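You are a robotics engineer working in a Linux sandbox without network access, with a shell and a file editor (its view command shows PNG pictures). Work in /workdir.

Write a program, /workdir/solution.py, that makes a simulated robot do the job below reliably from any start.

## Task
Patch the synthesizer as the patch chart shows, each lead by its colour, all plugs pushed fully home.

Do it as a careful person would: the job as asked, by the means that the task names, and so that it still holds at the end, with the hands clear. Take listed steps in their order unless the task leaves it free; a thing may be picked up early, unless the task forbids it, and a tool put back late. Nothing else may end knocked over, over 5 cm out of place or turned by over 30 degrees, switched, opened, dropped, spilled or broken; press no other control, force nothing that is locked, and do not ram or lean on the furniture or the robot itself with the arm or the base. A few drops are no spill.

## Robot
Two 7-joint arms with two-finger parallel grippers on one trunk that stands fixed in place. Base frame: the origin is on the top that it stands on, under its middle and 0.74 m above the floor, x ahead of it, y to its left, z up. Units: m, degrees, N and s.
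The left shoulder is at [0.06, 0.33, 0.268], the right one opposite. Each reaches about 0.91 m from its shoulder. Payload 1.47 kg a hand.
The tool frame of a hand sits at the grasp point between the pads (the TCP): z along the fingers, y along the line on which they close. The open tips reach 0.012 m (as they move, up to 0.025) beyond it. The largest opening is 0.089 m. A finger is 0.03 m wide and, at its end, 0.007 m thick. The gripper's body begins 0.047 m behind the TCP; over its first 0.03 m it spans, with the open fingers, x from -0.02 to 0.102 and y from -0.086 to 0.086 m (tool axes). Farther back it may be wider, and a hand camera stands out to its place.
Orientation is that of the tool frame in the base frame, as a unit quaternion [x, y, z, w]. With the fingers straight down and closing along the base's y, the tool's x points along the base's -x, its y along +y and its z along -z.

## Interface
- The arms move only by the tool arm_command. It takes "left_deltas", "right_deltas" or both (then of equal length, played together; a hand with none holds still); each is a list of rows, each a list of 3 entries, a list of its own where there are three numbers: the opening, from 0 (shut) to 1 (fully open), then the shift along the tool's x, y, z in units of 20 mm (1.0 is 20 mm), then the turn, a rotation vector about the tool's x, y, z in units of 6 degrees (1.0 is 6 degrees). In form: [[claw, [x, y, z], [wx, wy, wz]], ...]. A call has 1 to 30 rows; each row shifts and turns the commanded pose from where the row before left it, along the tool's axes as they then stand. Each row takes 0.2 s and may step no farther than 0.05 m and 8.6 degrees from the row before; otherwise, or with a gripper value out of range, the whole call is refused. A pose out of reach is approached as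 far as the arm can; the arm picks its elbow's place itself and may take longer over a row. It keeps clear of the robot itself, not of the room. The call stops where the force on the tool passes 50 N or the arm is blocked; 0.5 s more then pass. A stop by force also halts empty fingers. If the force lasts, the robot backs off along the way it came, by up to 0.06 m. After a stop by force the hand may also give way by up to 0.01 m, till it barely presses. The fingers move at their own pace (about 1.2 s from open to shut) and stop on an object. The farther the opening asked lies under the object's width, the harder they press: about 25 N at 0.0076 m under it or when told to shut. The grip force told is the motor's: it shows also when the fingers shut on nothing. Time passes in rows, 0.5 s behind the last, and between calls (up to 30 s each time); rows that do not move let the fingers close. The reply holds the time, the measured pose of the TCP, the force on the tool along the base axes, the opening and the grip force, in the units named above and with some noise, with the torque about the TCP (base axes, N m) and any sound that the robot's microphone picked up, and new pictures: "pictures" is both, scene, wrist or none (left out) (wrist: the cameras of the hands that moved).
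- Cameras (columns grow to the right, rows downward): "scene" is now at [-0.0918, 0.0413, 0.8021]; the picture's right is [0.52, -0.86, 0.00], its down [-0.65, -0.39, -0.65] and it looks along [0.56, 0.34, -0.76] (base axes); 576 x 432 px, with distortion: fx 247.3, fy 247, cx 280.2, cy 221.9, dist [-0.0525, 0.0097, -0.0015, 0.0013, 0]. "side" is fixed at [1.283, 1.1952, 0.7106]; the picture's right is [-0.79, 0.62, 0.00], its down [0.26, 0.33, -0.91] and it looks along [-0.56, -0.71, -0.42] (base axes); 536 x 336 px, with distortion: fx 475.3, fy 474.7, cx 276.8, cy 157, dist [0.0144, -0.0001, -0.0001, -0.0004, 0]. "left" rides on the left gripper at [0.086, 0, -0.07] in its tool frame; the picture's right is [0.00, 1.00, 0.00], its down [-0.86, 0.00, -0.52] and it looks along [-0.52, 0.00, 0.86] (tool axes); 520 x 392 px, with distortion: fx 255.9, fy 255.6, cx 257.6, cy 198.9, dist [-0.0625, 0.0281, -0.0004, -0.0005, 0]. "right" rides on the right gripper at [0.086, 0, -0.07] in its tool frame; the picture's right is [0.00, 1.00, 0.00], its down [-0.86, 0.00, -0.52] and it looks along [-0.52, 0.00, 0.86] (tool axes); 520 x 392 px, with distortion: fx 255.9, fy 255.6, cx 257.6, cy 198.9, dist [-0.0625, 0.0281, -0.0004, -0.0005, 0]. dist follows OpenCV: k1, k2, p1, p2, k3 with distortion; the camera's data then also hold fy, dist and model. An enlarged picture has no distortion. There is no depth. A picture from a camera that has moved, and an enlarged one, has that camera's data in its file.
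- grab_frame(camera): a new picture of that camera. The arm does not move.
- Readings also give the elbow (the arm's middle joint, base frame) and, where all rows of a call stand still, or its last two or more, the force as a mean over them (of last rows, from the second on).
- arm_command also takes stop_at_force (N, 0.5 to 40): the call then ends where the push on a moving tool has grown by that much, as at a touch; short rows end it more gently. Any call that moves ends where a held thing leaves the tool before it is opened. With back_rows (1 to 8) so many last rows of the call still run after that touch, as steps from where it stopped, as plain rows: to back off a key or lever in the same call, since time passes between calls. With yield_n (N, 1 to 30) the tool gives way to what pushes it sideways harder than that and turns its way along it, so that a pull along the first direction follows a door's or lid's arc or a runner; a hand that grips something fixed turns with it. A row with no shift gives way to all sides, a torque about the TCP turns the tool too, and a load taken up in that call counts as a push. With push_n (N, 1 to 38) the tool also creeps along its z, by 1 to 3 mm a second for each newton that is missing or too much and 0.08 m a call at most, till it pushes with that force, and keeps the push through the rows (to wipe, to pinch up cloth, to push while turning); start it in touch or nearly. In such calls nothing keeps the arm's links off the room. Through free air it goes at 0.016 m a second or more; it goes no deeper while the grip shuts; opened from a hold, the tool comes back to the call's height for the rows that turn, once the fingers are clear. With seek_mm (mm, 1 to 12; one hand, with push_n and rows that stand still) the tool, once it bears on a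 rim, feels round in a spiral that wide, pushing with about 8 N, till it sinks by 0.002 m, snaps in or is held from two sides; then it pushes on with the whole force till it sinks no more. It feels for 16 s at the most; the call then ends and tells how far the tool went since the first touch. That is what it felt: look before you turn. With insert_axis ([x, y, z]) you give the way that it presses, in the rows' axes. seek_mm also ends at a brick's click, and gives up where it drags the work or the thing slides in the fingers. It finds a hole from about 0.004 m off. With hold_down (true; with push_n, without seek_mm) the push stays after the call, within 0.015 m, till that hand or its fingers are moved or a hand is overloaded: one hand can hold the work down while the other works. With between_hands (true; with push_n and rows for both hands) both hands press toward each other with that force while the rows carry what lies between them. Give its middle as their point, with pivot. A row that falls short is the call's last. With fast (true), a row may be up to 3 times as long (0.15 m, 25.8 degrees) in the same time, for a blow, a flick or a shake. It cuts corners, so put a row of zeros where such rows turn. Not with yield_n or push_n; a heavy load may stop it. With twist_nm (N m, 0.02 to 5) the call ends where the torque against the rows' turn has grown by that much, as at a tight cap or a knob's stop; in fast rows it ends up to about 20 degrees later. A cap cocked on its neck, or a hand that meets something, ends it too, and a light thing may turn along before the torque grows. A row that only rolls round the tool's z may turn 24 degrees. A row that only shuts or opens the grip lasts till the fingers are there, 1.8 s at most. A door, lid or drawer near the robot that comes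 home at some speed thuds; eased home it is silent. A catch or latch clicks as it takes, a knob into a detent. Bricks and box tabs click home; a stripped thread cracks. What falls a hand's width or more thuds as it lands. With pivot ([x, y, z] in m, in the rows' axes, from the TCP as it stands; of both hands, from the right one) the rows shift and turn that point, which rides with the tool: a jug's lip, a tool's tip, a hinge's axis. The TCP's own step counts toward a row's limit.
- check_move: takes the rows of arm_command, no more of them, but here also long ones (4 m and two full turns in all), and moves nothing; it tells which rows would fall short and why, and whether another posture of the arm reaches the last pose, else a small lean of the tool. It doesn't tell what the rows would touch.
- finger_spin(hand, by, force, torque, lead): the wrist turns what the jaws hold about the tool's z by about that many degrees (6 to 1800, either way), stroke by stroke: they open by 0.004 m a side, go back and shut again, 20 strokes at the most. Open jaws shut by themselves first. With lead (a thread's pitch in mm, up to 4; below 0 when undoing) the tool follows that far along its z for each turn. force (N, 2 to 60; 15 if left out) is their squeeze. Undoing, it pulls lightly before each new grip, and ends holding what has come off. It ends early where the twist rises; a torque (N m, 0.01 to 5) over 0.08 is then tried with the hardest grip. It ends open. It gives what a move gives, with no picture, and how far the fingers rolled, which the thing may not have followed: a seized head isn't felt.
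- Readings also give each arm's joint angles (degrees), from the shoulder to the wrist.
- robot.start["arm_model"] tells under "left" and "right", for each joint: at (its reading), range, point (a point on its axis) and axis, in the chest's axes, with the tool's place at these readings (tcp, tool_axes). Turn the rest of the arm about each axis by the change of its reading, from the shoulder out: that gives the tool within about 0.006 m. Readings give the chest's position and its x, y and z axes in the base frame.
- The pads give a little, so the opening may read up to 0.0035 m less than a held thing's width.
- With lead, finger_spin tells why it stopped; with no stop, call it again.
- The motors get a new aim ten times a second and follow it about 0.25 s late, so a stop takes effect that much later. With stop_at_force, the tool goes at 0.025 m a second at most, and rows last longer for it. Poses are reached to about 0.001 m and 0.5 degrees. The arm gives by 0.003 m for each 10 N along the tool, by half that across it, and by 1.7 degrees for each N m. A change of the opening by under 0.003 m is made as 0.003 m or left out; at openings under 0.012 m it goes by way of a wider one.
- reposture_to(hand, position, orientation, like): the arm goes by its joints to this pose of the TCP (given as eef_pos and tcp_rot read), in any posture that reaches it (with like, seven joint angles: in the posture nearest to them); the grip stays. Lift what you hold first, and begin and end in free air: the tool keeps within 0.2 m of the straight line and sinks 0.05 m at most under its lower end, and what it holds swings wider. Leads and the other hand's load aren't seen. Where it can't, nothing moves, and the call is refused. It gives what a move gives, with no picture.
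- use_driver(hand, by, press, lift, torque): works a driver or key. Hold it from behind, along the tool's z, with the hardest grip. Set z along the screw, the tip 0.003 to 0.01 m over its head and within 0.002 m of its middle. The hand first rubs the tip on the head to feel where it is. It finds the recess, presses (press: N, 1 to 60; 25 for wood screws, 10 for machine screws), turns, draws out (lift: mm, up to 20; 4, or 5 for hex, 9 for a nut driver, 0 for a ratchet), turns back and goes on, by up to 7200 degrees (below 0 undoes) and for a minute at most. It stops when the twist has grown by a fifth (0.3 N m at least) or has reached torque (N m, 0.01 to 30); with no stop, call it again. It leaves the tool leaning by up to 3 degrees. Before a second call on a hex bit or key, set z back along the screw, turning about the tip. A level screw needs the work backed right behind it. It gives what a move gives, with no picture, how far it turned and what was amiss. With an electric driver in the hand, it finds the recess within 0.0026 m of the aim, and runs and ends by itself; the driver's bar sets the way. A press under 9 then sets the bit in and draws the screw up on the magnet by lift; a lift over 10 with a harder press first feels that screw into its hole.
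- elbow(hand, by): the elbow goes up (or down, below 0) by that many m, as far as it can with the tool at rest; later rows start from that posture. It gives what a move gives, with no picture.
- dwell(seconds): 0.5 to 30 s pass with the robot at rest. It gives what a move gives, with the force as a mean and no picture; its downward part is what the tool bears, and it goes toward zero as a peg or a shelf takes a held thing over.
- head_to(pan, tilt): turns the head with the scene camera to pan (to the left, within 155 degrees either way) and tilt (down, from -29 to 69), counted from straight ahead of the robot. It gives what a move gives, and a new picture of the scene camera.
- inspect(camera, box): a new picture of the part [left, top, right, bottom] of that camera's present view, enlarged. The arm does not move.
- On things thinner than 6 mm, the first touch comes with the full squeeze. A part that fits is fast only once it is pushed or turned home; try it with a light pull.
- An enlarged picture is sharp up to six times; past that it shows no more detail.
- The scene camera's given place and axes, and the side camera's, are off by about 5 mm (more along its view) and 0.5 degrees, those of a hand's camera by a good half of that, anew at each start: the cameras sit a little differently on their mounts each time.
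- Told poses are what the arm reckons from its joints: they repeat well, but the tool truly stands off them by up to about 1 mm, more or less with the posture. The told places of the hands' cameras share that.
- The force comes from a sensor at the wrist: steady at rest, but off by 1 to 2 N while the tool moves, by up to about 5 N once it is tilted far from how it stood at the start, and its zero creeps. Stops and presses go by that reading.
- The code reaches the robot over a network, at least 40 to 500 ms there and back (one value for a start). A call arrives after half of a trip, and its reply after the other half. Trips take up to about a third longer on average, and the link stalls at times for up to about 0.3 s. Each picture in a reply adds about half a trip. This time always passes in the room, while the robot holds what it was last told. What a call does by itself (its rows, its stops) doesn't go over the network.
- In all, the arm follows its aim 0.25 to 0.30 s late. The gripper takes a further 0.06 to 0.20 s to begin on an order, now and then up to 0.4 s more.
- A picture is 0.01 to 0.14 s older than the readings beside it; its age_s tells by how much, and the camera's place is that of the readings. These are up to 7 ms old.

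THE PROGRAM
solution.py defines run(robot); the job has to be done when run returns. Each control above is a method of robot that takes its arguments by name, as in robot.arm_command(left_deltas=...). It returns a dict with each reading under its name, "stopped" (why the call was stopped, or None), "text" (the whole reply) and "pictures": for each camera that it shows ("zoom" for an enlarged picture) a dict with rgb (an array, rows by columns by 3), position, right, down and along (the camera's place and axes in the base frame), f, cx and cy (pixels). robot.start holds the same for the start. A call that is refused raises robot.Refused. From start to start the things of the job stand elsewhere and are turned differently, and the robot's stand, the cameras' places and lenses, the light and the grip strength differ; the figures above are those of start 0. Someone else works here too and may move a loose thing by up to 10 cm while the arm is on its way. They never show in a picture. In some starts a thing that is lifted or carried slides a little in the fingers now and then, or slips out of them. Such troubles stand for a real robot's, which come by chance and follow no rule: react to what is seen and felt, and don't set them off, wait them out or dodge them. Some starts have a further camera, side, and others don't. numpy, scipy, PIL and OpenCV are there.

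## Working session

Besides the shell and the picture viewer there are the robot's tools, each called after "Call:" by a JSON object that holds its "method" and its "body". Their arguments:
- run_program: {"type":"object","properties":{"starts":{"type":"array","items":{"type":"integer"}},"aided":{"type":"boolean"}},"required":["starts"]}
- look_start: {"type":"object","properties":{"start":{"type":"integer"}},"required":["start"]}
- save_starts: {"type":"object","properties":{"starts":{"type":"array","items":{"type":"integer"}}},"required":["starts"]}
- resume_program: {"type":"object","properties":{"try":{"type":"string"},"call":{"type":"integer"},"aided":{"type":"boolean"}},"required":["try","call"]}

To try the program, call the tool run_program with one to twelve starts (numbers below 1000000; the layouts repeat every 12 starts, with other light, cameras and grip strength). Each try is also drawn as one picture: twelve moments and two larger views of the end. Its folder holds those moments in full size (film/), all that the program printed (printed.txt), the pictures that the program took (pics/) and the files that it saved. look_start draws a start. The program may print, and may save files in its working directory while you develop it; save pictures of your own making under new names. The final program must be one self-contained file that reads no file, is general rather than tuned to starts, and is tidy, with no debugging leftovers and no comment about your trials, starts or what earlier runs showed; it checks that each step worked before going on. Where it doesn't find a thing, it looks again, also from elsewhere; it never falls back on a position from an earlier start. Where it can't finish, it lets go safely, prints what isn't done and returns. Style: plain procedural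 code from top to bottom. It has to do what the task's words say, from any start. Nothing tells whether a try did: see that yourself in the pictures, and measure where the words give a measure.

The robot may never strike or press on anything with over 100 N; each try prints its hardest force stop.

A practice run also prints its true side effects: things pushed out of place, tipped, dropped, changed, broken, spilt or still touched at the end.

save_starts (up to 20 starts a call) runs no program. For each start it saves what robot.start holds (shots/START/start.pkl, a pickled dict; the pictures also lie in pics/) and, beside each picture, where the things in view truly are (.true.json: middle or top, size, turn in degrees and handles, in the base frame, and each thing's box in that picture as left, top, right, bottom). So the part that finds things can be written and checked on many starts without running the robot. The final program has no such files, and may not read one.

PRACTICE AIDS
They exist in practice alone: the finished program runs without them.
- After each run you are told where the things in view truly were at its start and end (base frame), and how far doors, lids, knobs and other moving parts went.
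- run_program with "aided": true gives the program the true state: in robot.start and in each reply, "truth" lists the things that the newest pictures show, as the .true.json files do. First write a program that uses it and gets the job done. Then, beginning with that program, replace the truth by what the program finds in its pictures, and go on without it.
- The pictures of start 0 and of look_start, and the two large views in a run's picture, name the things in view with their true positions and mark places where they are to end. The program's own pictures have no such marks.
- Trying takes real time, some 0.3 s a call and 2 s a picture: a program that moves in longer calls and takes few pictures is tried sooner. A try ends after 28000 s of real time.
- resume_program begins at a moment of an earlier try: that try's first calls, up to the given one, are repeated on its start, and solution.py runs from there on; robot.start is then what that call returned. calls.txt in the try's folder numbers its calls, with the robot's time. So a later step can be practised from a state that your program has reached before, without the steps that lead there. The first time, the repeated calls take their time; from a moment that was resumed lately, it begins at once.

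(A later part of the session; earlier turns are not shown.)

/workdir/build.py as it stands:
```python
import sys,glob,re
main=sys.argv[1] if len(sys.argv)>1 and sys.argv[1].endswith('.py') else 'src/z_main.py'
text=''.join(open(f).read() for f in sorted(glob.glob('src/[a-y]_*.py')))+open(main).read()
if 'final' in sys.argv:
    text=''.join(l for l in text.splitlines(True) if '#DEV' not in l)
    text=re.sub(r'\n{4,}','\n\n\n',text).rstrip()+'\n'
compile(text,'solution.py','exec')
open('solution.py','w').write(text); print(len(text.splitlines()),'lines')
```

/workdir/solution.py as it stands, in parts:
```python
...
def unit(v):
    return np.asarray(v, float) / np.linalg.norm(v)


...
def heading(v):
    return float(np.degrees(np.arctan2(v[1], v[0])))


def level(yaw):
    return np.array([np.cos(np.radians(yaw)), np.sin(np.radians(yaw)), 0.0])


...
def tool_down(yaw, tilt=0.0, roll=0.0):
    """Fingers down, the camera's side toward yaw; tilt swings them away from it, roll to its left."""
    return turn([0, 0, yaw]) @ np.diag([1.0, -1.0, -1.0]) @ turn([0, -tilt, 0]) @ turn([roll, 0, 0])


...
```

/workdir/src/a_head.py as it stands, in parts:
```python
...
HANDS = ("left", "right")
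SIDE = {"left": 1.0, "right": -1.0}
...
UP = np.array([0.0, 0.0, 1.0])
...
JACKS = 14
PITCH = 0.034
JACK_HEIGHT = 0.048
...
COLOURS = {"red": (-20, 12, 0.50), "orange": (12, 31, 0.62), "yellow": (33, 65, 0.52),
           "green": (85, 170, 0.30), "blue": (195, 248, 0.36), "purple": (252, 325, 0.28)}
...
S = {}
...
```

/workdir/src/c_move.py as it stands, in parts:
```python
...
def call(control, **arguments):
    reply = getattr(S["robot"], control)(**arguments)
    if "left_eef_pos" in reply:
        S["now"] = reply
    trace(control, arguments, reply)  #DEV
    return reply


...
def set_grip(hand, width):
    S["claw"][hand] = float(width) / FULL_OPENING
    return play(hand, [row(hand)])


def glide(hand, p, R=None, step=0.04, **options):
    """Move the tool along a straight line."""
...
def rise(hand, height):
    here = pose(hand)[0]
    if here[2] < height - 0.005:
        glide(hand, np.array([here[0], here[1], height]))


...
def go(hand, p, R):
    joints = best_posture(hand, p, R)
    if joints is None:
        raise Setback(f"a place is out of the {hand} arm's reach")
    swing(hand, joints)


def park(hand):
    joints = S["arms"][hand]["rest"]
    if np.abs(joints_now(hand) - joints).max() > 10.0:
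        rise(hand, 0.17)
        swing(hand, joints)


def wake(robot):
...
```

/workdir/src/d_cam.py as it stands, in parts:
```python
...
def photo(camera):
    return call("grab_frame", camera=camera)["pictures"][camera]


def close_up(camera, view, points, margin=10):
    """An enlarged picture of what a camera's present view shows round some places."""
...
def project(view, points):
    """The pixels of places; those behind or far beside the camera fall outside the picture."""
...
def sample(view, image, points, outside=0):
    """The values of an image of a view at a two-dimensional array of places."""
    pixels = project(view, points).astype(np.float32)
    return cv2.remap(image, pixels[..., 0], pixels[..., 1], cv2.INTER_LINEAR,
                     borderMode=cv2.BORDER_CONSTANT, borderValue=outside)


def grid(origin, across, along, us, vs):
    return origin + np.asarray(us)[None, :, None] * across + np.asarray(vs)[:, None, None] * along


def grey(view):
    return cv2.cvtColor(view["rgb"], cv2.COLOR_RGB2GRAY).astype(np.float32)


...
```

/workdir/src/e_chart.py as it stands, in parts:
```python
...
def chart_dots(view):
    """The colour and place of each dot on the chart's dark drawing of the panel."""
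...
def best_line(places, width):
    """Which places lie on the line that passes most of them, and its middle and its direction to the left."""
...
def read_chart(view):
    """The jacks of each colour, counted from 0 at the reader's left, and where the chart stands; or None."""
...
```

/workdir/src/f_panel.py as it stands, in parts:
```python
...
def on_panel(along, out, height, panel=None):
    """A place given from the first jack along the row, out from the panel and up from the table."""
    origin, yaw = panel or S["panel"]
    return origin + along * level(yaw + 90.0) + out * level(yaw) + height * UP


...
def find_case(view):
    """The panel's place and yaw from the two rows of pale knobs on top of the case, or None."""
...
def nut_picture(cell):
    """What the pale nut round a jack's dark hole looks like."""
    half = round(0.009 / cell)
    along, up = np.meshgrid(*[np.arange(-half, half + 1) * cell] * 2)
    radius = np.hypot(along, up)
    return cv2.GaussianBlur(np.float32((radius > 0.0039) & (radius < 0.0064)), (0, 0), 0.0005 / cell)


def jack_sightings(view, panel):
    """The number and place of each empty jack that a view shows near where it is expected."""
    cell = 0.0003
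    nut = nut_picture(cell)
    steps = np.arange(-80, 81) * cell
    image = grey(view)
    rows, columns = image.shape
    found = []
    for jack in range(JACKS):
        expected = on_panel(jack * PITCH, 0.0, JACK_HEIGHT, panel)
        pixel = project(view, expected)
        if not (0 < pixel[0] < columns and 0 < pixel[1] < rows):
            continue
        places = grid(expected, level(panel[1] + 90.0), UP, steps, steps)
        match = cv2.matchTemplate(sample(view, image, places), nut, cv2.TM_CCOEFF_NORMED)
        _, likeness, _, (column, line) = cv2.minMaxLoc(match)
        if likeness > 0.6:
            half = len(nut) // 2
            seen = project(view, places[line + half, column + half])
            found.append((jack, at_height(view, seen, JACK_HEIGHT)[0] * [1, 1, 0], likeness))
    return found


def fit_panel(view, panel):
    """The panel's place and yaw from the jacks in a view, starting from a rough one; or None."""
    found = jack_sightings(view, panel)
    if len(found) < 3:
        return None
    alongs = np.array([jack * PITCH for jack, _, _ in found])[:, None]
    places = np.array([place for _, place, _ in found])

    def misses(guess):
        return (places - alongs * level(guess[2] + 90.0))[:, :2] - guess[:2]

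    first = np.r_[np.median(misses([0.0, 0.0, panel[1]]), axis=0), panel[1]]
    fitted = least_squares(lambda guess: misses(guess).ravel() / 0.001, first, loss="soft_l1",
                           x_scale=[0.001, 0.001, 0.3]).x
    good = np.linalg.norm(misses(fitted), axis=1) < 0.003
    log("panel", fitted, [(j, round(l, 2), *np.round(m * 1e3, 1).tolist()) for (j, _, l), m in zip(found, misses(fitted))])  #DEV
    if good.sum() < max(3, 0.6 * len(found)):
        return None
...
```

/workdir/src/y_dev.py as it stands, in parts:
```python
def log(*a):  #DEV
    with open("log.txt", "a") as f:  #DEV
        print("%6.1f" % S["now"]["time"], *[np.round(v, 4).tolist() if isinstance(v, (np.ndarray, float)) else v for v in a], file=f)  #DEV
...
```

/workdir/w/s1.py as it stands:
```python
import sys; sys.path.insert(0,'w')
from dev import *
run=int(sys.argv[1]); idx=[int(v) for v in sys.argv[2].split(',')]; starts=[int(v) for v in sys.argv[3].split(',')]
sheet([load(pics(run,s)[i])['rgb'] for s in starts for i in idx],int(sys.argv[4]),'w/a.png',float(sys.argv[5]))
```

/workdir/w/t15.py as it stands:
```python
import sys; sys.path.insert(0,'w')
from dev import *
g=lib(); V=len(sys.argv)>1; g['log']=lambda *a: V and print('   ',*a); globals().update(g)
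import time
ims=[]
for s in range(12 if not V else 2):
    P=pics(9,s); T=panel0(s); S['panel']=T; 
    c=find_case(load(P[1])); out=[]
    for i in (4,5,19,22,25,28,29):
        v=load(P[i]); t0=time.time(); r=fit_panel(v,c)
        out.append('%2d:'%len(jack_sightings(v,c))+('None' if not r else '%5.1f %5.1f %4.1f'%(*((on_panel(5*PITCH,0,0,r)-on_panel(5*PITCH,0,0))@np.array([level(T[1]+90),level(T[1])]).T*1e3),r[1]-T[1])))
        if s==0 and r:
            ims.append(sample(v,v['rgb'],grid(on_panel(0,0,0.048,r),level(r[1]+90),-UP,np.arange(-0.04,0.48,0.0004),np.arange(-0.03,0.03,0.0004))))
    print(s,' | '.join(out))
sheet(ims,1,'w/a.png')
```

View /workdir/w/a.png

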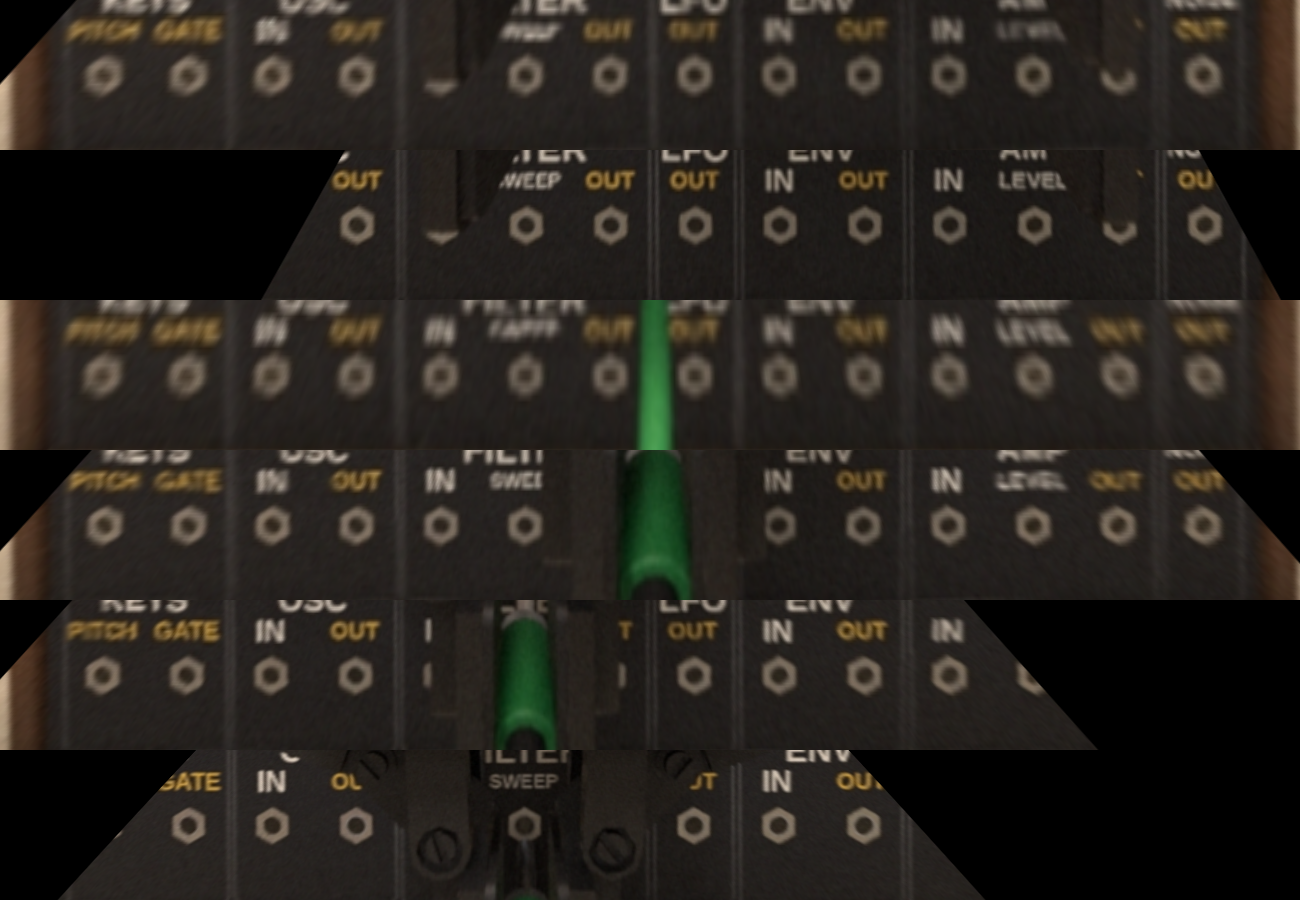

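```bash
cd /workdir; python3 - <<'E'
s=open('src/f_panel.py').read()
a=s.index('def jack_sightings')
s=s[:a]+'''def jack_sightings(view, panel):
    """The number and pixel of each empty jack that a view shows near where it is expected."""
    cell = 0.0003
    nut = nut_picture(cell)
    steps = np.arange(-80, 81) * cell
    image = grey(view)
    rows, columns = image.shape
    found = {}
    for jack in range(-1, JACKS + 1):
        expected = on_panel(jack * PITCH, 0.0, JACK_HEIGHT, panel)
        pixel = project(view, expected)
        if 0 < pixel[0] < columns and 0 < pixel[1] < rows:
            places = grid(expected, level(panel[1] + 90.0), UP, steps, steps)
            match = cv2.matchTemplate(sample(view, image, places), nut, cv2.TM_CCOEFF_NORMED)
            _, likeness, _, (column, line) = cv2.minMaxLoc(match)
            if likeness > 0.72:
                found[jack] = project(view, places[line + len(nut) // 2, column + len(nut) // 2])
    return found


def fit_panel(view, panel):
    """The panel's place and yaw from the jacks in a view, starting from a rough one; or None."""
    found = jack_sightings(view, panel)
    if len(found) < 3:
        return None
    jacks, pixels = np.array(list(found)), np.array(list(found.values()))
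    pixel = np.linalg.norm(on_panel(jacks.mean() * PITCH, 0.0, JACK_HEIGHT, panel) - view["position"]) / view["f"]

    def misses(guess):
        places = on_panel(jacks[:, None] * PITCH, 0.0, JACK_HEIGHT, (guess[:3], guess[3]))
        return (project(view, places) - pixels) * pixel

    def cost(guess):
        return np.r_[misses(guess).ravel() / 0.0003, guess[2] / 0.003]

    fitted = np.r_[panel[0], panel[1]]
    for loss in ("soft_l1", "cauchy"):
        fitted = least_squares(cost, fitted, loss=loss, x_scale=[0.001, 0.001, 0.001, 0.3]).x
    good = np.linalg.norm(misses(fitted), axis=1) < 0.001
    log("panel", fitted, [(int(j), *np.round(m * 1e3, 1).tolist()) for j, m in zip(jacks, misses(fitted))])  #DEV
    if good.sum() < max(3, 0.6 * len(found)) or abs(fitted[2]) > 0.01:
        return None
    miscount = int(JACKS in jacks[good]) - int(-1 in jacks[good])
    return fitted[:3] + miscount * PITCH * level(fitted[3] + 90.0), float(fitted[3])


'''
open('src/f_panel.py','w').write(s)
E
sed -i "s/'%5.1f %5.1f %4.1f'%(\*((on_panel(5\*PITCH,0,0,r)-on_panel(5\*PITCH,0,0))@np.array(\[level(T\[1\]+90),level(T\[1\])\])/'%4.1f %4.1f %4.1f %4.1f'%(*((on_panel(5*PITCH,0,0,r)-on_panel(5*PITCH,0,0))@np.array([level(T[1]+90),level(T[1]),UP])/" w/t15.py; python3 w/t15.py
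cat > w/e3.py <<'E'
import pickle
def tr(r,name):
    return [np.array(t['centre']) for t in r.get('truth',[]) if name+' patch plug' in t['name']]
def run(robot):
    wake(robot)
    for h in HANDS: park(h)
    r=call('head_to',pan=0,tilt=58); scene=r['pictures']['scene']; T={c:tr(r,c) if len(tr(r,c))==2 else tr(robot.start,c) for c in COLOURS}
    v=close_up('scene',scene,[[0.3,-0.4,0],[0.7,-0.4,0],[0.3,0.45,0],[0.7,0.45,0]]); S['panel']=find_case(v)
    close_up('scene',scene,[on_panel(u,w,0.02) for u in(-0.1,0.25) for w in (0,0.24)])
    close_up('scene',scene,[on_panel(u,w,0.02) for u in(0.2,0.55) for w in (0,0.24)])
    for h in HANDS: photo(h)
    for h in HANDS:
        go(h,(0.64,0.36*SIDE[h],0.13),tool_down(0)); call('inspect',camera=h,box=[120,150,400,361])
        go(h,on_panel(0.22+0.1*SIDE[h],0.12,0.2),tool_down(S['panel'][1])); photo(h); park(h)
    go('left',(0.364,0.14,0.447),tool_down(0,22)); v=photo('left'); dots=np.array([p for _,p in chart_dots(v)]); _,m,a=best_line(dots,0.004)
    S['chart']=read_chart(close_up('left',v,[m+a*0.26,m-a*0.26]))[1]
    S['claw']['left']=0.027/0.089
    for c in ('green','red','orange'):
        G=sorted(T[c],key=lambda p:p[0]); n=unit(G[1]-G[0]); t=np.cross(UP,n); yaw=heading(t)
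        P=G[1]+0.016*t
        try:
            go('left',P+[0,0,0.11]+0.04*n*(1 if c=='orange' else -1),tool_down(yaw)); set_grip('left',0.027); v=photo('left'); close_up('left',v,[P-0.05*t,P+0.02*t],25)
            glide('left',P+[0,0,0.065]); close_up('left',photo('left'),[P-0.05*t,P+0.02*t],25)
            if c=='orange':
                glide('left',P+[0,0,0.02],stop_at_force=8); set_grip('left',0); call('inspect',camera='left',box=[170,215,346,347]); set_grip('left',0.027)
            rise('left',0.2)
        except Setback as e: log('SETBACK',c,e); print(c,e)
    pickle.dump(T,open('T.pkl','wb'))
E
python3 build.py w/e3.py
```

```text
0 12: 1.6  2.5 -1.2  0.2 |  9: 1.3  2.7 -0.6  0.2 | 14: 1.6  2.8 -0.8  0.2 | 12: 1.3  2.7 -0.9  0.2 |  8: 1.0  2.4 -0.4  0.2 |  7: 0.7  2.2 -0.7  0.3 |  1:None
1 14: 2.2  2.3  3.0 -0.1 | 11: 2.1  2.2  3.5 -0.0 | 13: 2.7  2.7  3.4 -0.1 | 12: 2.6  2.4  3.6 -0.0 |  8: 2.4  2.1  3.5 -0.0 |  7: 1.9  2.0  3.5 -0.1 |  1:None
2 12:-4.3  1.5  0.3  0.1 |  9:-4.7  0.9  0.5  0.1 | 13:-4.6  2.1  0.4  0.1 | 11:-4.6  1.3  0.3 -0.0 |  8:-4.5  1.4  0.5 -0.0 |  7:-4.5  1.0  0.6 -0.0 |  1:None
3 14:-2.4  0.1 -0.1 -0.1 | 11:-2.7 -0.3  0.0 -0.1 | 14:-2.5  0.0  0.0 -0.1 | 12:-2.7 -0.1  0.0 -0.1 |  8:-2.7 -0.0  0.0 -0.1 |  7:-2.6 -0.3  0.0 -0.2 |  1:None
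4 14: 1.8 -1.0  4.4 -0.2 | 11: 1.7 -1.8  4.1 -0.2 | 13: 1.9 -1.1  4.4 -0.2 | 11: 1.9 -1.6  4.5 -0.2 |  8: 1.6 -1.6  4.7 -0.2 |  7: 1.7 -2.0  4.8 -0.2 |  1:None
5 12:None |  9:-0.8  0.9 -1.2  0.1 | 13:-0.6  1.4 -1.7  0.2 | 11:None |  7:None |  6:-1.0  0.4 -1.2  0.3 |  1:None
6 14:-3.5  0.6  5.3 -0.6 | 11:-3.7 -0.2  4.9 -0.5 | 14:-3.9  0.6  4.6 -0.5 | 12:-3.5  0.2  4.1 -0.6 |  8:-3.2  1.2  4.4 -0.6 |  7:-3.1  1.3  4.5 -0.8 |  1:None
7 14: 0.3 -1.3 -2.4  0.5 | 11:-0.1 -0.9 -1.6  0.6 | 13: 0.7 -1.5 -1.6  0.5 | 12: 0.3 -1.3 -1.8  0.6 |  8:-0.2 -2.1 -1.7  0.6 |  7:-0.5 -1.7 -1.4  0.8 |  1:None
8 14:-1.1 -1.3 -2.9  0.5 | 11:-1.3 -1.1 -2.2  0.5 | 14:-0.6 -1.7 -2.4  0.5 | 12:-0.8 -1.2 -2.2  0.6 |  9:-0.9 -2.0 -2.1  0.5 |  7:-1.2 -2.4 -2.1  0.7 |  1:None
9 13:-0.5 -2.4 -2.6  0.0 | 10:-0.4 -2.2 -2.0  0.1 | 14:-0.1 -2.2 -2.2  0.0 | 12:-0.5 -2.2 -1.7  0.1 |  9:-0.6 -2.4 -2.2  0.0 |  7:-0.7 -2.2 -1.9  0.1 |  1:None
10 12: 1.6  3.0  1.7 -0.2 | 11: 1.6  2.2  1.6 -0.1 |  8: 1.9  2.5  1.7 -0.1 | 12: 1.8  2.9  1.6 -0.1 |  8: 1.6  2.9  1.5 -0.1 |  7: 1.8  3.0  1.5 -0.2 |  1:None
11 14:-1.1  1.2  3.7 -0.1 | 11:-1.3  0.5  3.4 -0.0 | 14:-1.1  0.4  3.6 -0.0 | 12:-1.3  0.8  3.6 -0.1 |  8:-1.1  1.0  3.4 -0.1 |  7:-0.7  0.6  3.4 -0.2 |  1:None
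601 lines
```

Call:
{"method": "run_program", "body": {"starts": [108,109,110,111,112,113,114,115,116,117,118,119], "aided": true}}

```text
start 108: the program ran to its end; ended at 52 s after 49 calls; force stops 0; side effects: none; picture: runs/011_start108/film.png
truly, at the start (base frame, m): red patch lead middle [0.441, 0.655, 0.003]; red patch plug middle [0.497, 0.558, 0.007], turned -8.0 degrees; red patch plug middle [0.464, 0.545, 0.007], turned -150.0 degrees; yellow patch lead middle [0.617, -0.027, 0.015]; yellow patch plug middle [0.638, -0.137, 0.019], turned -7.0 degrees; yellow patch plug middle [0.602, -0.138, 0.019], turned -167.0 degrees; blue patch lead middle [0.612, 0.293, 0.015]; blue patch plug middle [0.632, 0.183, 0.019], turned -14.0 degrees; blue patch plug middle [0.596, 0.182, 0.019], turned -145.0 degrees; green patch lead middle [0.536, 0.292, 0.015]; green patch plug middle [0.557, 0.181, 0.019], turned -13.0 degrees; green patch plug middle [0.521, 0.18, 0.019], turned -160.0 degrees; orange patch lead middle [0.2, 0.58, 0.003]; orange patch plug middle [0.239, 0.475, 0.007], turned 2.0 degrees; orange patch plug middle [0.204, 0.468, 0.007], turned -157.0 degrees; purple patch lead middle [0.542, -0.028, 0.015]
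truly, at the end (base frame, m): red patch lead middle [0.441, 0.655, 0.003]; red patch plug middle [0.497, 0.558, 0.007], turned -8.0 degrees; red patch plug middle [0.464, 0.545, 0.007], turned -150.0 degrees; yellow patch lead middle [0.617, -0.027, 0.015]; yellow patch plug middle [0.638, -0.137, 0.019], turned -7.0 degrees; yellow patch plug middle [0.602, -0.138, 0.019], turned -167.0 degrees; blue patch lead middle [0.612, 0.293, 0.015]; blue patch plug middle [0.632, 0.183, 0.019], turned -14.0 degrees; blue patch plug middle [0.596, 0.182, 0.019], turned -145.0 degrees; green patch lead middle [0.536, 0.292, 0.015]; green patch plug middle [0.557, 0.181, 0.019], turned -13.0 degrees; green patch plug middle [0.521, 0.18, 0.019], turned -160.0 degrees; orange patch lead middle [0.2, 0.58, 0.003]; orange patch plug middle [0.239, 0.475, 0.007], turned 2.0 degrees; orange patch plug middle [0.204, 0.468, 0.007], turned -154.0 degrees; purple patch lead middle [0.542, -0.028, 0.015]

start 109: the program ran to its end; ended at 53 s after 49 calls; force stops 0; side effects: none; picture: runs/011_start109/film.png
truly, at the start (base frame, m): red patch lead middle [0.369, 0.52, 0.003]; red patch plug middle [0.444, 0.437, 0.007], turned 4.0 degrees; red patch plug middle [0.414, 0.417, 0.007], turned -138.0 degrees; yellow patch lead middle [0.613, -0.108, 0.015]; yellow patch plug middle [0.64, -0.217, 0.019], turned -4.0 degrees; yellow patch plug middle [0.604, -0.22, 0.019], turned -164.0 degrees; blue patch lead middle [0.588, 0.212, 0.015]; blue patch plug middle [0.615, 0.102, 0.019], turned -11.0 degrees; blue patch plug middle [0.579, 0.099, 0.019], turned -142.0 degrees; green patch lead middle [0.513, 0.206, 0.015]; green patch plug middle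 [0.54, 0.096, 0.019], turned -9.0 degrees; green patch plug middle [0.504, 0.093, 0.019], turned -157.0 degrees; orange patch lead middle [0.188, 0.472, 0.003]; orange patch plug middle [0.236, 0.371, 0.007], turned 8.0 degrees; orange patch plug middle [0.202, 0.361, 0.007], turned -152.0 degrees; purple patch lead middle [0.538, -0.114, 0.015]
truly, at the end (base frame, m): red patch lead middle [0.369, 0.52, 0.003]; red patch plug middle [0.444, 0.437, 0.007], turned 4.0 degrees; red patch plug middle [0.414, 0.417, 0.007], turned -138.0 degrees; yellow patch lead middle [0.613, -0.108, 0.015]; yellow patch plug middle [0.64, -0.217, 0.019], turned -4.0 degrees; yellow patch plug middle [0.604, -0.22, 0.019], turned -164.0 degrees; blue patch lead middle [0.588, 0.212, 0.015]; blue patch plug middle [0.615, 0.102, 0.019], turned -11.0 degrees; blue patch plug middle [0.579, 0.099, 0.019], turned -142.0 degrees; green patch lead middle [0.513, 0.206, 0.015]; green patch plug middle [0.54, 0.096, 0.019], turned -9.0 degrees; green patch plug middle [0.504, 0.093, 0.019], turned -157.0 degrees; orange patch lead middle [0.188, 0.472, 0.003]; orange patch plug middle [0.236, 0.371, 0.007], turned 5.0 degrees; orange patch plug middle [0.202, 0.361, 0.007], turned -152.0 degrees; purple patch lead middle [0.538, -0.114, 0.015]

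start 110: the program ran to its end; ended at 47 s after 49 calls; force stops 0; side effects: none; picture: runs/011_start110/film.png
truly, at the start (base frame, m): red patch lead middle [0.396, 0.498, 0.003]; red patch plug middle [0.449, 0.399, 0.007], turned -10.0 degrees; red patch plug middle [0.415, 0.387, 0.007], turned -153.0 degrees; yellow patch lead middle [0.61, -0.153, 0.015]; yellow patch plug middle [0.625, -0.264, 0.019], turned -10.0 degrees; yellow patch plug middle [0.589, -0.263, 0.019], turned -170.0 degrees; blue patch lead middle [0.62, 0.167, 0.015]; blue patch plug middle [0.635, 0.056, 0.019], turned -17.0 degrees; blue patch plug middle [0.599, 0.057, 0.019], turned -148.0 degrees; green patch lead middle [0.545, 0.169, 0.015]; green patch plug middle [0.56, 0.058, 0.019], turned -16.0 degrees; green patch plug middle [0.524, 0.059, 0.019], turned -163.0 degrees; orange patch lead middle [0.23, 0.513, 0.003]; orange patch plug middle [0.23, 0.401, 0.007], turned -18.0 degrees; orange patch plug middle [0.195, 0.407, 0.007], turned -177.0 degrees; purple patch lead middle [0.535, -0.151, 0.015]
truly, at the end (base frame, m): red patch lead middle [0.396, 0.498, 0.003]; red patch plug middle [0.449, 0.399, 0.007], turned -10.0 degrees; red patch plug middle [0.415, 0.387, 0.007], turned -153.0 degrees; yellow patch lead middle [0.61, -0.153, 0.015]; yellow patch plug middle [0.625, -0.264, 0.019], turned -10.0 degrees; yellow patch plug middle [0.589, -0.263, 0.019], turned -170.0 degrees; blue patch lead middle [0.62, 0.167, 0.015]; blue patch plug middle [0.635, 0.056, 0.019], turned -17.0 degrees; blue patch plug middle [0.599, 0.057, 0.019], turned -148.0 degrees; green patch lead middle [0.545, 0.169, 0.015]; green patch plug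 middle [0.56, 0.058, 0.019], turned -16.0 degrees; green patch plug middle [0.524, 0.059, 0.019], turned -163.0 degrees; orange patch lead middle [0.23, 0.513, 0.003]; orange patch plug middle [0.23, 0.401, 0.007], turned -18.0 degrees; orange patch plug middle [0.195, 0.407, 0.007], turned -177.0 degrees; purple patch lead middle [0.535, -0.151, 0.015]

start 111: the program ran to its end; ended at 62 s after 49 calls; force stops 0; side effects: none; picture: runs/011_start111/film.png
truly, at the start (base frame, m): red patch lead middle [0.432, 0.657, 0.003]; red patch plug middle [0.475, 0.553, 0.007], turned -16.0 degrees; red patch plug middle [0.44, 0.545, 0.007], turned -158.0 degrees; yellow patch lead middle [0.612, -0.03, 0.015]; yellow patch plug middle [0.624, -0.141, 0.019], turned -11.0 degrees; yellow patch plug middle [0.588, -0.139, 0.019], turned -172.0 degrees; blue patch lead middle [0.63, 0.29, 0.015]; blue patch plug middle [0.642, 0.178, 0.019], turned -18.0 degrees; blue patch plug middle [0.606, 0.18, 0.019], turned -150.0 degrees; green patch lead middle [0.555, 0.294, 0.015]; green patch plug middle [0.567, 0.182, 0.019], turned -17.0 degrees; green patch plug middle [0.531, 0.184, 0.019], turned -164.0 degrees; orange patch lead middle [0.221, 0.636, 0.003]; orange patch plug middle [0.276, 0.538, 0.007], turned 11.0 degrees; orange patch plug middle [0.242, 0.526, 0.007], turned -148.0 degrees; purple patch lead middle [0.537, -0.026, 0.015]
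truly, at the end (base frame, m): red patch lead middle [0.432, 0.657, 0.003]; red patch plug middle [0.475, 0.553, 0.007], turned -16.0 degrees; red patch plug middle [0.44, 0.545, 0.007], turned -158.0 degrees; yellow patch lead middle [0.612, -0.03, 0.015]; yellow patch plug middle [0.624, -0.141, 0.019], turned -11.0 degrees; yellow patch plug middle [0.588, -0.139, 0.019], turned -172.0 degrees; blue patch lead middle [0.63, 0.29, 0.015]; blue patch plug middle [0.642, 0.178, 0.019], turned -18.0 degrees; blue patch plug middle [0.606, 0.18, 0.019], turned -150.0 degrees; green patch lead middle [0.555, 0.294, 0.015]; green patch plug middle [0.567, 0.182, 0.019], turned -17.0 degrees; green patch plug middle [0.531, 0.184, 0.019], turned -164.0 degrees; orange patch lead middle [0.221, 0.636, 0.003]; orange patch plug middle [0.276, 0.538, 0.007], turned 12.0 degrees; orange patch plug middle [0.242, 0.526, 0.007], turned -148.0 degrees; purple patch lead middle [0.537, -0.026, 0.015]

start 112: the program ran to its end; ended at 65 s after 49 calls; force stops 0; side effects: none; picture: runs/011_start112/film.png
truly, at the start (base frame, m): red patch lead middle [0.525, 0.478, 0.003]; red patch plug middle [0.49, 0.372, 0.007], turned -56.0 degrees; red patch plug middle [0.458, 0.388, 0.007], turned 161.0 degrees; yellow patch lead middle [0.614, -0.194, 0.015]; yellow patch plug middle [0.637, -0.304, 0.019], turned -6.0 degrees; yellow patch plug middle [0.601, -0.306, 0.019], turned -166.0 degrees; blue patch lead middle [0.601, 0.126, 0.015]; blue patch plug middle [0.624, 0.016, 0.019], turned -13.0 degrees; blue patch plug middle [0.588, 0.014, 0.019], turned -144.0 degrees; green patch lead middle [0.526, 0.123, 0.015]; green patch plug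 middle [0.549, 0.012, 0.019], turned -12.0 degrees; green patch plug middle [0.513, 0.011, 0.019], turned -159.0 degrees; orange patch lead middle [0.371, 0.464, 0.003]; orange patch plug middle [0.341, 0.356, 0.007], turned -34.0 degrees; orange patch plug middle [0.308, 0.371, 0.007], turned 167.0 degrees; purple patch lead middle [0.539, -0.197, 0.015]
truly, at the end (base frame, m): red patch lead middle [0.525, 0.478, 0.003]; red patch plug middle [0.49, 0.372, 0.007], turned -56.0 degrees; red patch plug middle [0.458, 0.388, 0.007], turned 161.0 degrees; yellow patch lead middle [0.614, -0.194, 0.015]; yellow patch plug middle [0.637, -0.304, 0.019], turned -6.0 degrees; yellow patch plug middle [0.601, -0.306, 0.019], turned -166.0 degrees; blue patch lead middle [0.601, 0.126, 0.015]; blue patch plug middle [0.624, 0.016, 0.019], turned -13.0 degrees; blue patch plug middle [0.588, 0.014, 0.019], turned -144.0 degrees; green patch lead middle [0.526, 0.123, 0.015]; green patch plug middle [0.549, 0.012, 0.019], turned -12.0 degrees; green patch plug middle [0.513, 0.011, 0.019], turned -159.0 degrees; orange patch lead middle [0.371, 0.464, 0.003]; orange patch plug middle [0.341, 0.356, 0.007], turned -86.0 degrees; orange patch plug middle [0.308, 0.371, 0.007], turned 167.0 degrees; purple patch lead middle [0.539, -0.197, 0.015]

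start 113: the program ran to its end; ended at 53 s after 49 calls; force stops 0; side effects: none; picture: runs/011_start113/film.png
truly, at the start (base frame, m): red patch lead middle [0.466, 0.69, 0.003]; red patch plug middle [0.475, 0.578, 0.007], turned -24.0 degrees; red patch plug middle [0.439, 0.581, 0.007], turned -177.0 degrees; yellow patch lead middle [0.595, -0.026, 0.015]; yellow patch plug middle [0.611, -0.137, 0.019], turned -9.0 degrees; yellow patch plug middle [0.575, -0.136, 0.019], turned -170.0 degrees; blue patch lead middle [0.602, 0.295, 0.015]; blue patch plug middle [0.618, 0.183, 0.019], turned -17.0 degrees; blue patch plug middle [0.582, 0.184, 0.019], turned -148.0 degrees; green patch lead middle [0.527, 0.296, 0.015]; green patch plug middle [0.543, 0.185, 0.019], turned -15.0 degrees; green patch plug middle [0.507, 0.186, 0.019], turned -162.0 degrees; orange patch lead middle [0.218, 0.63, 0.003]; orange patch plug middle [0.271, 0.531, 0.007], turned 10.0 degrees; orange patch plug middle [0.237, 0.519, 0.007], turned -149.0 degrees; purple patch lead middle [0.52, -0.024, 0.015]
truly, at the end (base frame, m): red patch lead middle [0.466, 0.69, 0.003]; red patch plug middle [0.475, 0.578, 0.007], turned -24.0 degrees; red patch plug middle [0.439, 0.581, 0.007], turned -177.0 degrees; yellow patch lead middle [0.595, -0.026, 0.015]; yellow patch plug middle [0.611, -0.137, 0.019], turned -9.0 degrees; yellow patch plug middle [0.575, -0.136, 0.019], turned -170.0 degrees; blue patch lead middle [0.602, 0.295, 0.015]; blue patch plug middle [0.618, 0.183, 0.019], turned -17.0 degrees; blue patch plug middle [0.582, 0.184, 0.019], turned -148.0 degrees; green patch lead middle [0.527, 0.296, 0.015]; green patch plug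 middle [0.543, 0.185, 0.019], turned -15.0 degrees; green patch plug middle [0.507, 0.186, 0.019], turned -162.0 degrees; orange patch lead middle [0.218, 0.63, 0.003]; orange patch plug middle [0.271, 0.531, 0.007], turned -41.0 degrees; orange patch plug middle [0.237, 0.519, 0.007], turned -143.0 degrees; purple patch lead middle [0.52, -0.024, 0.015]

start 114: the program ran to its end; ended at 53 s after 49 calls; force stops 0; side effects: none; picture: runs/011_start114/film.png
truly, at the start (base frame, m): red patch lead middle [0.468, 0.65, 0.003]; red patch plug middle [0.501, 0.542, 0.007], turned -21.0 degrees; red patch plug middle [0.465, 0.538, 0.007], turned -164.0 degrees; yellow patch lead middle [0.602, -0.012, 0.015]; yellow patch plug middle [0.621, -0.123, 0.019], turned -8.0 degrees; yellow patch plug middle [0.585, -0.123, 0.019], turned -168.0 degrees; blue patch lead middle [0.599, 0.308, 0.015]; blue patch plug middle [0.618, 0.197, 0.019], turned -15.0 degrees; blue patch plug middle [0.582, 0.197, 0.019], turned -146.0 degrees; green patch lead middle [0.524, 0.308, 0.015]; green patch plug middle [0.543, 0.197, 0.019], turned -13.0 degrees; green patch plug middle [0.507, 0.196, 0.019], turned -161.0 degrees; orange patch lead middle [0.268, 0.627, 0.003]; orange patch plug middle [0.293, 0.517, 0.007], turned -5.0 degrees; orange patch plug middle [0.257, 0.515, 0.007], turned -164.0 degrees; purple patch lead middle [0.527, -0.013, 0.015]
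truly, at the end (base frame, m): red patch lead middle [0.468, 0.65, 0.003]; red patch plug middle [0.501, 0.542, 0.007], turned -21.0 degrees; red patch plug middle [0.465, 0.538, 0.007], turned -164.0 degrees; yellow patch lead middle [0.602, -0.012, 0.015]; yellow patch plug middle [0.621, -0.123, 0.019], turned -8.0 degrees; yellow patch plug middle [0.585, -0.123, 0.019], turned -168.0 degrees; blue patch lead middle [0.599, 0.308, 0.015]; blue patch plug middle [0.618, 0.197, 0.019], turned -15.0 degrees; blue patch plug middle [0.582, 0.197, 0.019], turned -146.0 degrees; green patch lead middle [0.524, 0.308, 0.015]; green patch plug middle [0.543, 0.197, 0.019], turned -13.0 degrees; green patch plug middle [0.507, 0.196, 0.019], turned -161.0 degrees; orange patch lead middle [0.268, 0.627, 0.003]; orange patch plug middle [0.293, 0.517, 0.007], turned -3.0 degrees; orange patch plug middle [0.257, 0.515, 0.007], turned -164.0 degrees; purple patch lead middle [0.527, -0.013, 0.015]

start 115: the program ran to its end; ended at 52 s after 49 calls; force stops 0; side effects: none; picture: runs/011_start115/film.png
truly, at the start (base frame, m): red patch lead middle [0.416, 0.591, 0.005]; red patch plug middle [0.433, 0.479, 0.007], turned -180.0 degrees; red patch plug middle [0.399, 0.481, 0.007], turned 177.0 degrees; yellow patch lead middle [0.609, -0.14, 0.015]; yellow patch plug middle [0.627, -0.251, 0.019], turned -8.0 degrees; yellow patch plug middle [0.591, -0.251, 0.019], turned -169.0 degrees; blue patch lead middle [0.611, 0.18, 0.015]; blue patch plug middle [0.628, 0.069, 0.019], turned -15.0 degrees; blue patch plug middle [0.592, 0.069, 0.019], turned -147.0 degrees; green patch lead middle [0.536, 0.18, 0.015]; green patch plug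 middle [0.553, 0.069, 0.019], turned -14.0 degrees; green patch plug middle [0.517, 0.069, 0.019], turned -161.0 degrees; orange patch lead middle [0.369, 0.511, 0.003]; orange patch plug middle [0.349, 0.401, 0.007], turned -32.0 degrees; orange patch plug middle [0.314, 0.412, 0.007], turned -61.0 degrees; purple patch lead middle [0.534, -0.14, 0.015]
truly, at the end (base frame, m): red patch lead middle [0.416, 0.591, 0.005]; red patch plug middle [0.433, 0.479, 0.007], turned -180.0 degrees; red patch plug middle [0.399, 0.481, 0.007], turned 176.0 degrees; yellow patch lead middle [0.609, -0.14, 0.015]; yellow patch plug middle [0.627, -0.251, 0.019], turned -8.0 degrees; yellow patch plug middle [0.591, -0.251, 0.019], turned -169.0 degrees; blue patch lead middle [0.611, 0.18, 0.015]; blue patch plug middle [0.628, 0.069, 0.019], turned -15.0 degrees; blue patch plug middle [0.592, 0.069, 0.019], turned -147.0 degrees; green patch lead middle [0.536, 0.18, 0.015]; green patch plug middle [0.553, 0.069, 0.019], turned -14.0 degrees; green patch plug middle [0.517, 0.069, 0.019], turned -161.0 degrees; orange patch lead middle [0.369, 0.511, 0.003]; orange patch plug middle [0.349, 0.401, 0.007], turned -33.0 degrees; orange patch plug middle [0.314, 0.412, 0.007], turned -60.0 degrees; purple patch lead middle [0.534, -0.14, 0.015]

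start 116: the program ran to its end; ended at 53 s after 49 calls; force stops 0; side effects: none; picture: runs/011_start116/film.png
truly, at the start (base frame, m): red patch lead middle [0.465, 0.664, 0.003]; red patch plug middle [0.445, 0.554, 0.007], turned -49.0 degrees; red patch plug middle [0.411, 0.566, 0.007], turned 169.0 degrees; yellow patch lead middle [0.593, 0.001, 0.015]; yellow patch plug middle [0.612, -0.11, 0.019], turned -8.0 degrees; yellow patch plug middle [0.576, -0.11, 0.019], turned -168.0 degrees; blue patch lead middle [0.593, 0.321, 0.015]; blue patch plug middle [0.612, 0.21, 0.019], turned -15.0 degrees; blue patch plug middle [0.576, 0.21, 0.019], turned -146.0 degrees; green patch lead middle [0.518, 0.321, 0.015]; green patch plug middle [0.536, 0.21, 0.019], turned -14.0 degrees; green patch plug middle [0.501, 0.21, 0.019], turned -161.0 degrees; orange patch lead middle [0.283, 0.603, 0.003]; orange patch plug middle [0.278, 0.491, 0.007], turned -21.0 degrees; orange patch plug middle [0.243, 0.498, 0.007], turned -180.0 degrees; purple patch lead middle [0.518, 0.001, 0.015]
truly, at the end (base frame, m): red patch lead middle [0.465, 0.664, 0.003]; red patch plug middle [0.445, 0.554, 0.007], turned -49.0 degrees; red patch plug middle [0.411, 0.566, 0.007], turned 169.0 degrees; yellow patch lead middle [0.593, 0.001, 0.015]; yellow patch plug middle [0.612, -0.11, 0.019], turned -8.0 degrees; yellow patch plug middle [0.576, -0.11, 0.019], turned -168.0 degrees; blue patch lead middle [0.593, 0.321, 0.015]; blue patch plug middle [0.612, 0.21, 0.019], turned -15.0 degrees; blue patch plug middle [0.576, 0.21, 0.019], turned -146.0 degrees; green patch lead middle [0.518, 0.321, 0.015]; green patch plug middle [0.536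, 0.21, 0.019], turned -14.0 degrees; green patch plug middle [0.501, 0.21, 0.019], turned -161.0 degrees; orange patch lead middle [0.283, 0.603, 0.003]; orange patch plug middle [0.278, 0.491, 0.007], turned -29.0 degrees; orange patch plug middle [0.243, 0.498, 0.007], turned 179.0 degrees; purple patch lead middle [0.518, 0.001, 0.015]

start 117: the program ran to its end; ended at 70 s after 49 calls; force stops 0; side effects: none; picture: runs/011_start117/film.png
truly, at the start (base frame, m): red patch lead middle [0.482, 0.686, 0.003]; red patch plug middle [0.49, 0.574, 0.007], turned -33.0 degrees; red patch plug middle [0.454, 0.577, 0.007], turned -177.0 degrees; yellow patch lead middle [0.617, -0.014, 0.015]; yellow patch plug middle [0.631, -0.126, 0.019], turned -10.0 degrees; yellow patch plug middle [0.595, -0.124, 0.019], turned -171.0 degrees; blue patch lead middle [0.63, 0.306, 0.015]; blue patch plug middle [0.644, 0.194, 0.019], turned -18.0 degrees; blue patch plug middle [0.608, 0.196, 0.019], turned -149.0 degrees; green patch lead middle [0.555, 0.309, 0.015]; green patch plug middle [0.569, 0.197, 0.019], turned -16.0 degrees; green patch plug middle [0.533, 0.199, 0.019], turned -163.0 degrees; orange patch lead middle [0.25, 0.605, 0.003]; orange patch plug middle [0.261, 0.493, 0.007], turned -12.0 degrees; orange patch plug middle [0.225, 0.495, 0.007], turned -171.0 degrees; purple patch lead middle [0.542, -0.011, 0.015]
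truly, at the end (base frame, m): red patch lead middle [0.482, 0.686, 0.003]; red patch plug middle [0.49, 0.574, 0.007], turned -33.0 degrees; red patch plug middle [0.454, 0.577, 0.007], turned -177.0 degrees; yellow patch lead middle [0.617, -0.014, 0.015]; yellow patch plug middle [0.631, -0.126, 0.019], turned -10.0 degrees; yellow patch plug middle [0.595, -0.124, 0.019], turned -171.0 degrees; blue patch lead middle [0.63, 0.306, 0.015]; blue patch plug middle [0.644, 0.194, 0.019], turned -18.0 degrees; blue patch plug middle [0.608, 0.196, 0.019], turned -149.0 degrees; green patch lead middle [0.555, 0.309, 0.015]; green patch plug middle [0.569, 0.197, 0.019], turned -16.0 degrees; green patch plug middle [0.533, 0.199, 0.019], turned -163.0 degrees; orange patch lead middle [0.25, 0.605, 0.003]; orange patch plug middle [0.261, 0.493, 0.007], turned -21.0 degrees; orange patch plug middle [0.225, 0.495, 0.007], turned -169.0 degrees; purple patch lead middle [0.542, -0.011, 0.015]

start 118: the program ran to its end; ended at 54 s after 49 calls; force stops 0; side effects: none; picture: runs/011_start118/film.png
truly, at the start (base frame, m): red patch lead middle [0.423, 0.474, 0.003]; red patch plug middle [0.462, 0.369, 0.007], turned -18.0 degrees; red patch plug middle [0.427, 0.362, 0.007], turned -160.0 degrees; yellow patch lead middle [0.621, -0.2, 0.015]; yellow patch plug middle [0.637, -0.311, 0.019], turned -10.0 degrees; yellow patch plug middle [0.601, -0.31, 0.019], turned -170.0 degrees; blue patch lead middle [0.63, 0.121, 0.015]; blue patch plug middle [0.645, 0.009, 0.019], turned -17.0 degrees; blue patch plug middle [0.609, 0.01, 0.019], turned -148.0 degrees; green patch lead middle [0.555, 0.122, 0.015]; green patch plug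 middle [0.57, 0.011, 0.019], turned -15.0 degrees; green patch plug middle [0.534, 0.012, 0.019], turned -163.0 degrees; orange patch lead middle [0.308, 0.387, 0.003]; orange patch plug middle [0.3, 0.275, 0.007], turned -22.0 degrees; orange patch plug middle [0.265, 0.284, 0.007], turned 179.0 degrees; purple patch lead middle [0.546, -0.198, 0.015]
truly, at the end (base frame, m): red patch lead middle [0.423, 0.474, 0.003]; red patch plug middle [0.462, 0.369, 0.007], turned -18.0 degrees; red patch plug middle [0.427, 0.362, 0.007], turned -160.0 degrees; yellow patch lead middle [0.621, -0.2, 0.015]; yellow patch plug middle [0.637, -0.311, 0.019], turned -10.0 degrees; yellow patch plug middle [0.601, -0.31, 0.019], turned -170.0 degrees; blue patch lead middle [0.63, 0.121, 0.015]; blue patch plug middle [0.645, 0.009, 0.019], turned -17.0 degrees; blue patch plug middle [0.609, 0.01, 0.019], turned -148.0 degrees; green patch lead middle [0.555, 0.122, 0.015]; green patch plug middle [0.57, 0.011, 0.019], turned -15.0 degrees; green patch plug middle [0.534, 0.012, 0.019], turned -163.0 degrees; orange patch lead middle [0.308, 0.387, 0.003]; orange patch plug middle [0.3, 0.275, 0.007], turned -20.0 degrees; orange patch plug middle [0.265, 0.284, 0.007], turned 179.0 degrees; purple patch lead middle [0.546, -0.198, 0.015]

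start 119: the program ran to its end; ended at 78 s after 49 calls; force stops 0; side effects: none; picture: runs/011_start119/film.png
truly, at the start (base frame, m): red patch lead middle [0.45, 0.545, 0.003]; red patch plug middle [0.467, 0.434, 0.007], turned -29.0 degrees; red patch plug middle [0.431, 0.435, 0.007], turned -172.0 degrees; yellow patch lead middle [0.612, -0.136, 0.015]; yellow patch plug middle [0.63, -0.247, 0.019], turned -8.0 degrees; yellow patch plug middle [0.594, -0.247, 0.019], turned -169.0 degrees; blue patch lead middle [0.613, 0.185, 0.015]; blue patch plug middle [0.631, 0.073, 0.019], turned -15.0 degrees; blue patch plug middle [0.595, 0.073, 0.019], turned -146.0 degrees; green patch lead middle [0.538, 0.185, 0.015]; green patch plug middle [0.556, 0.073, 0.019], turned -14.0 degrees; green patch plug middle [0.52, 0.074, 0.019], turned -161.0 degrees; orange patch lead middle [0.204, 0.523, 0.003]; orange patch plug middle [0.272, 0.433, 0.007], turned 19.0 degrees; orange patch plug middle [0.24, 0.417, 0.007], turned -140.0 degrees; purple patch lead middle [0.537, -0.136, 0.015]
truly, at the end (base frame, m): red patch lead middle [0.45, 0.545, 0.003]; red patch plug middle [0.467, 0.434, 0.007], turned -29.0 degrees; red patch plug middle [0.431, 0.435, 0.007], turned -172.0 degrees; yellow patch lead middle [0.612, -0.136, 0.015]; yellow patch plug middle [0.63, -0.247, 0.019], turned -8.0 degrees; yellow patch plug middle [0.594, -0.247, 0.019], turned -169.0 degrees; blue patch lead middle [0.613, 0.185, 0.015]; blue patch plug middle [0.631, 0.073, 0.019], turned -15.0 degrees; blue patch plug middle [0.595, 0.073, 0.019], turned -146.0 degrees; green patch lead middle [0.538, 0.185, 0.015]; green patch plug middle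 [0.556, 0.073, 0.019], turned -14.0 degrees; green patch plug middle [0.52, 0.074, 0.019], turned -161.0 degrees; orange patch lead middle [0.204, 0.523, 0.003]; orange patch plug middle [0.272, 0.433, 0.007], turned 19.0 degrees; orange patch plug middle [0.24, 0.417, 0.007], turned -138.0 degrees; purple patch lead middle [0.537, -0.136, 0.015]
```

```bash
cd /workdir; python3 w/s1.py 11 2,3,4,5,6,8,13,15,17,19,21,23,24,7,9,11 115 4 0.8 && echo ok; grep -h "leant\|stopped\|SETB" runs/011*/log.txt | cut -c1-200
```

```text
ok
```

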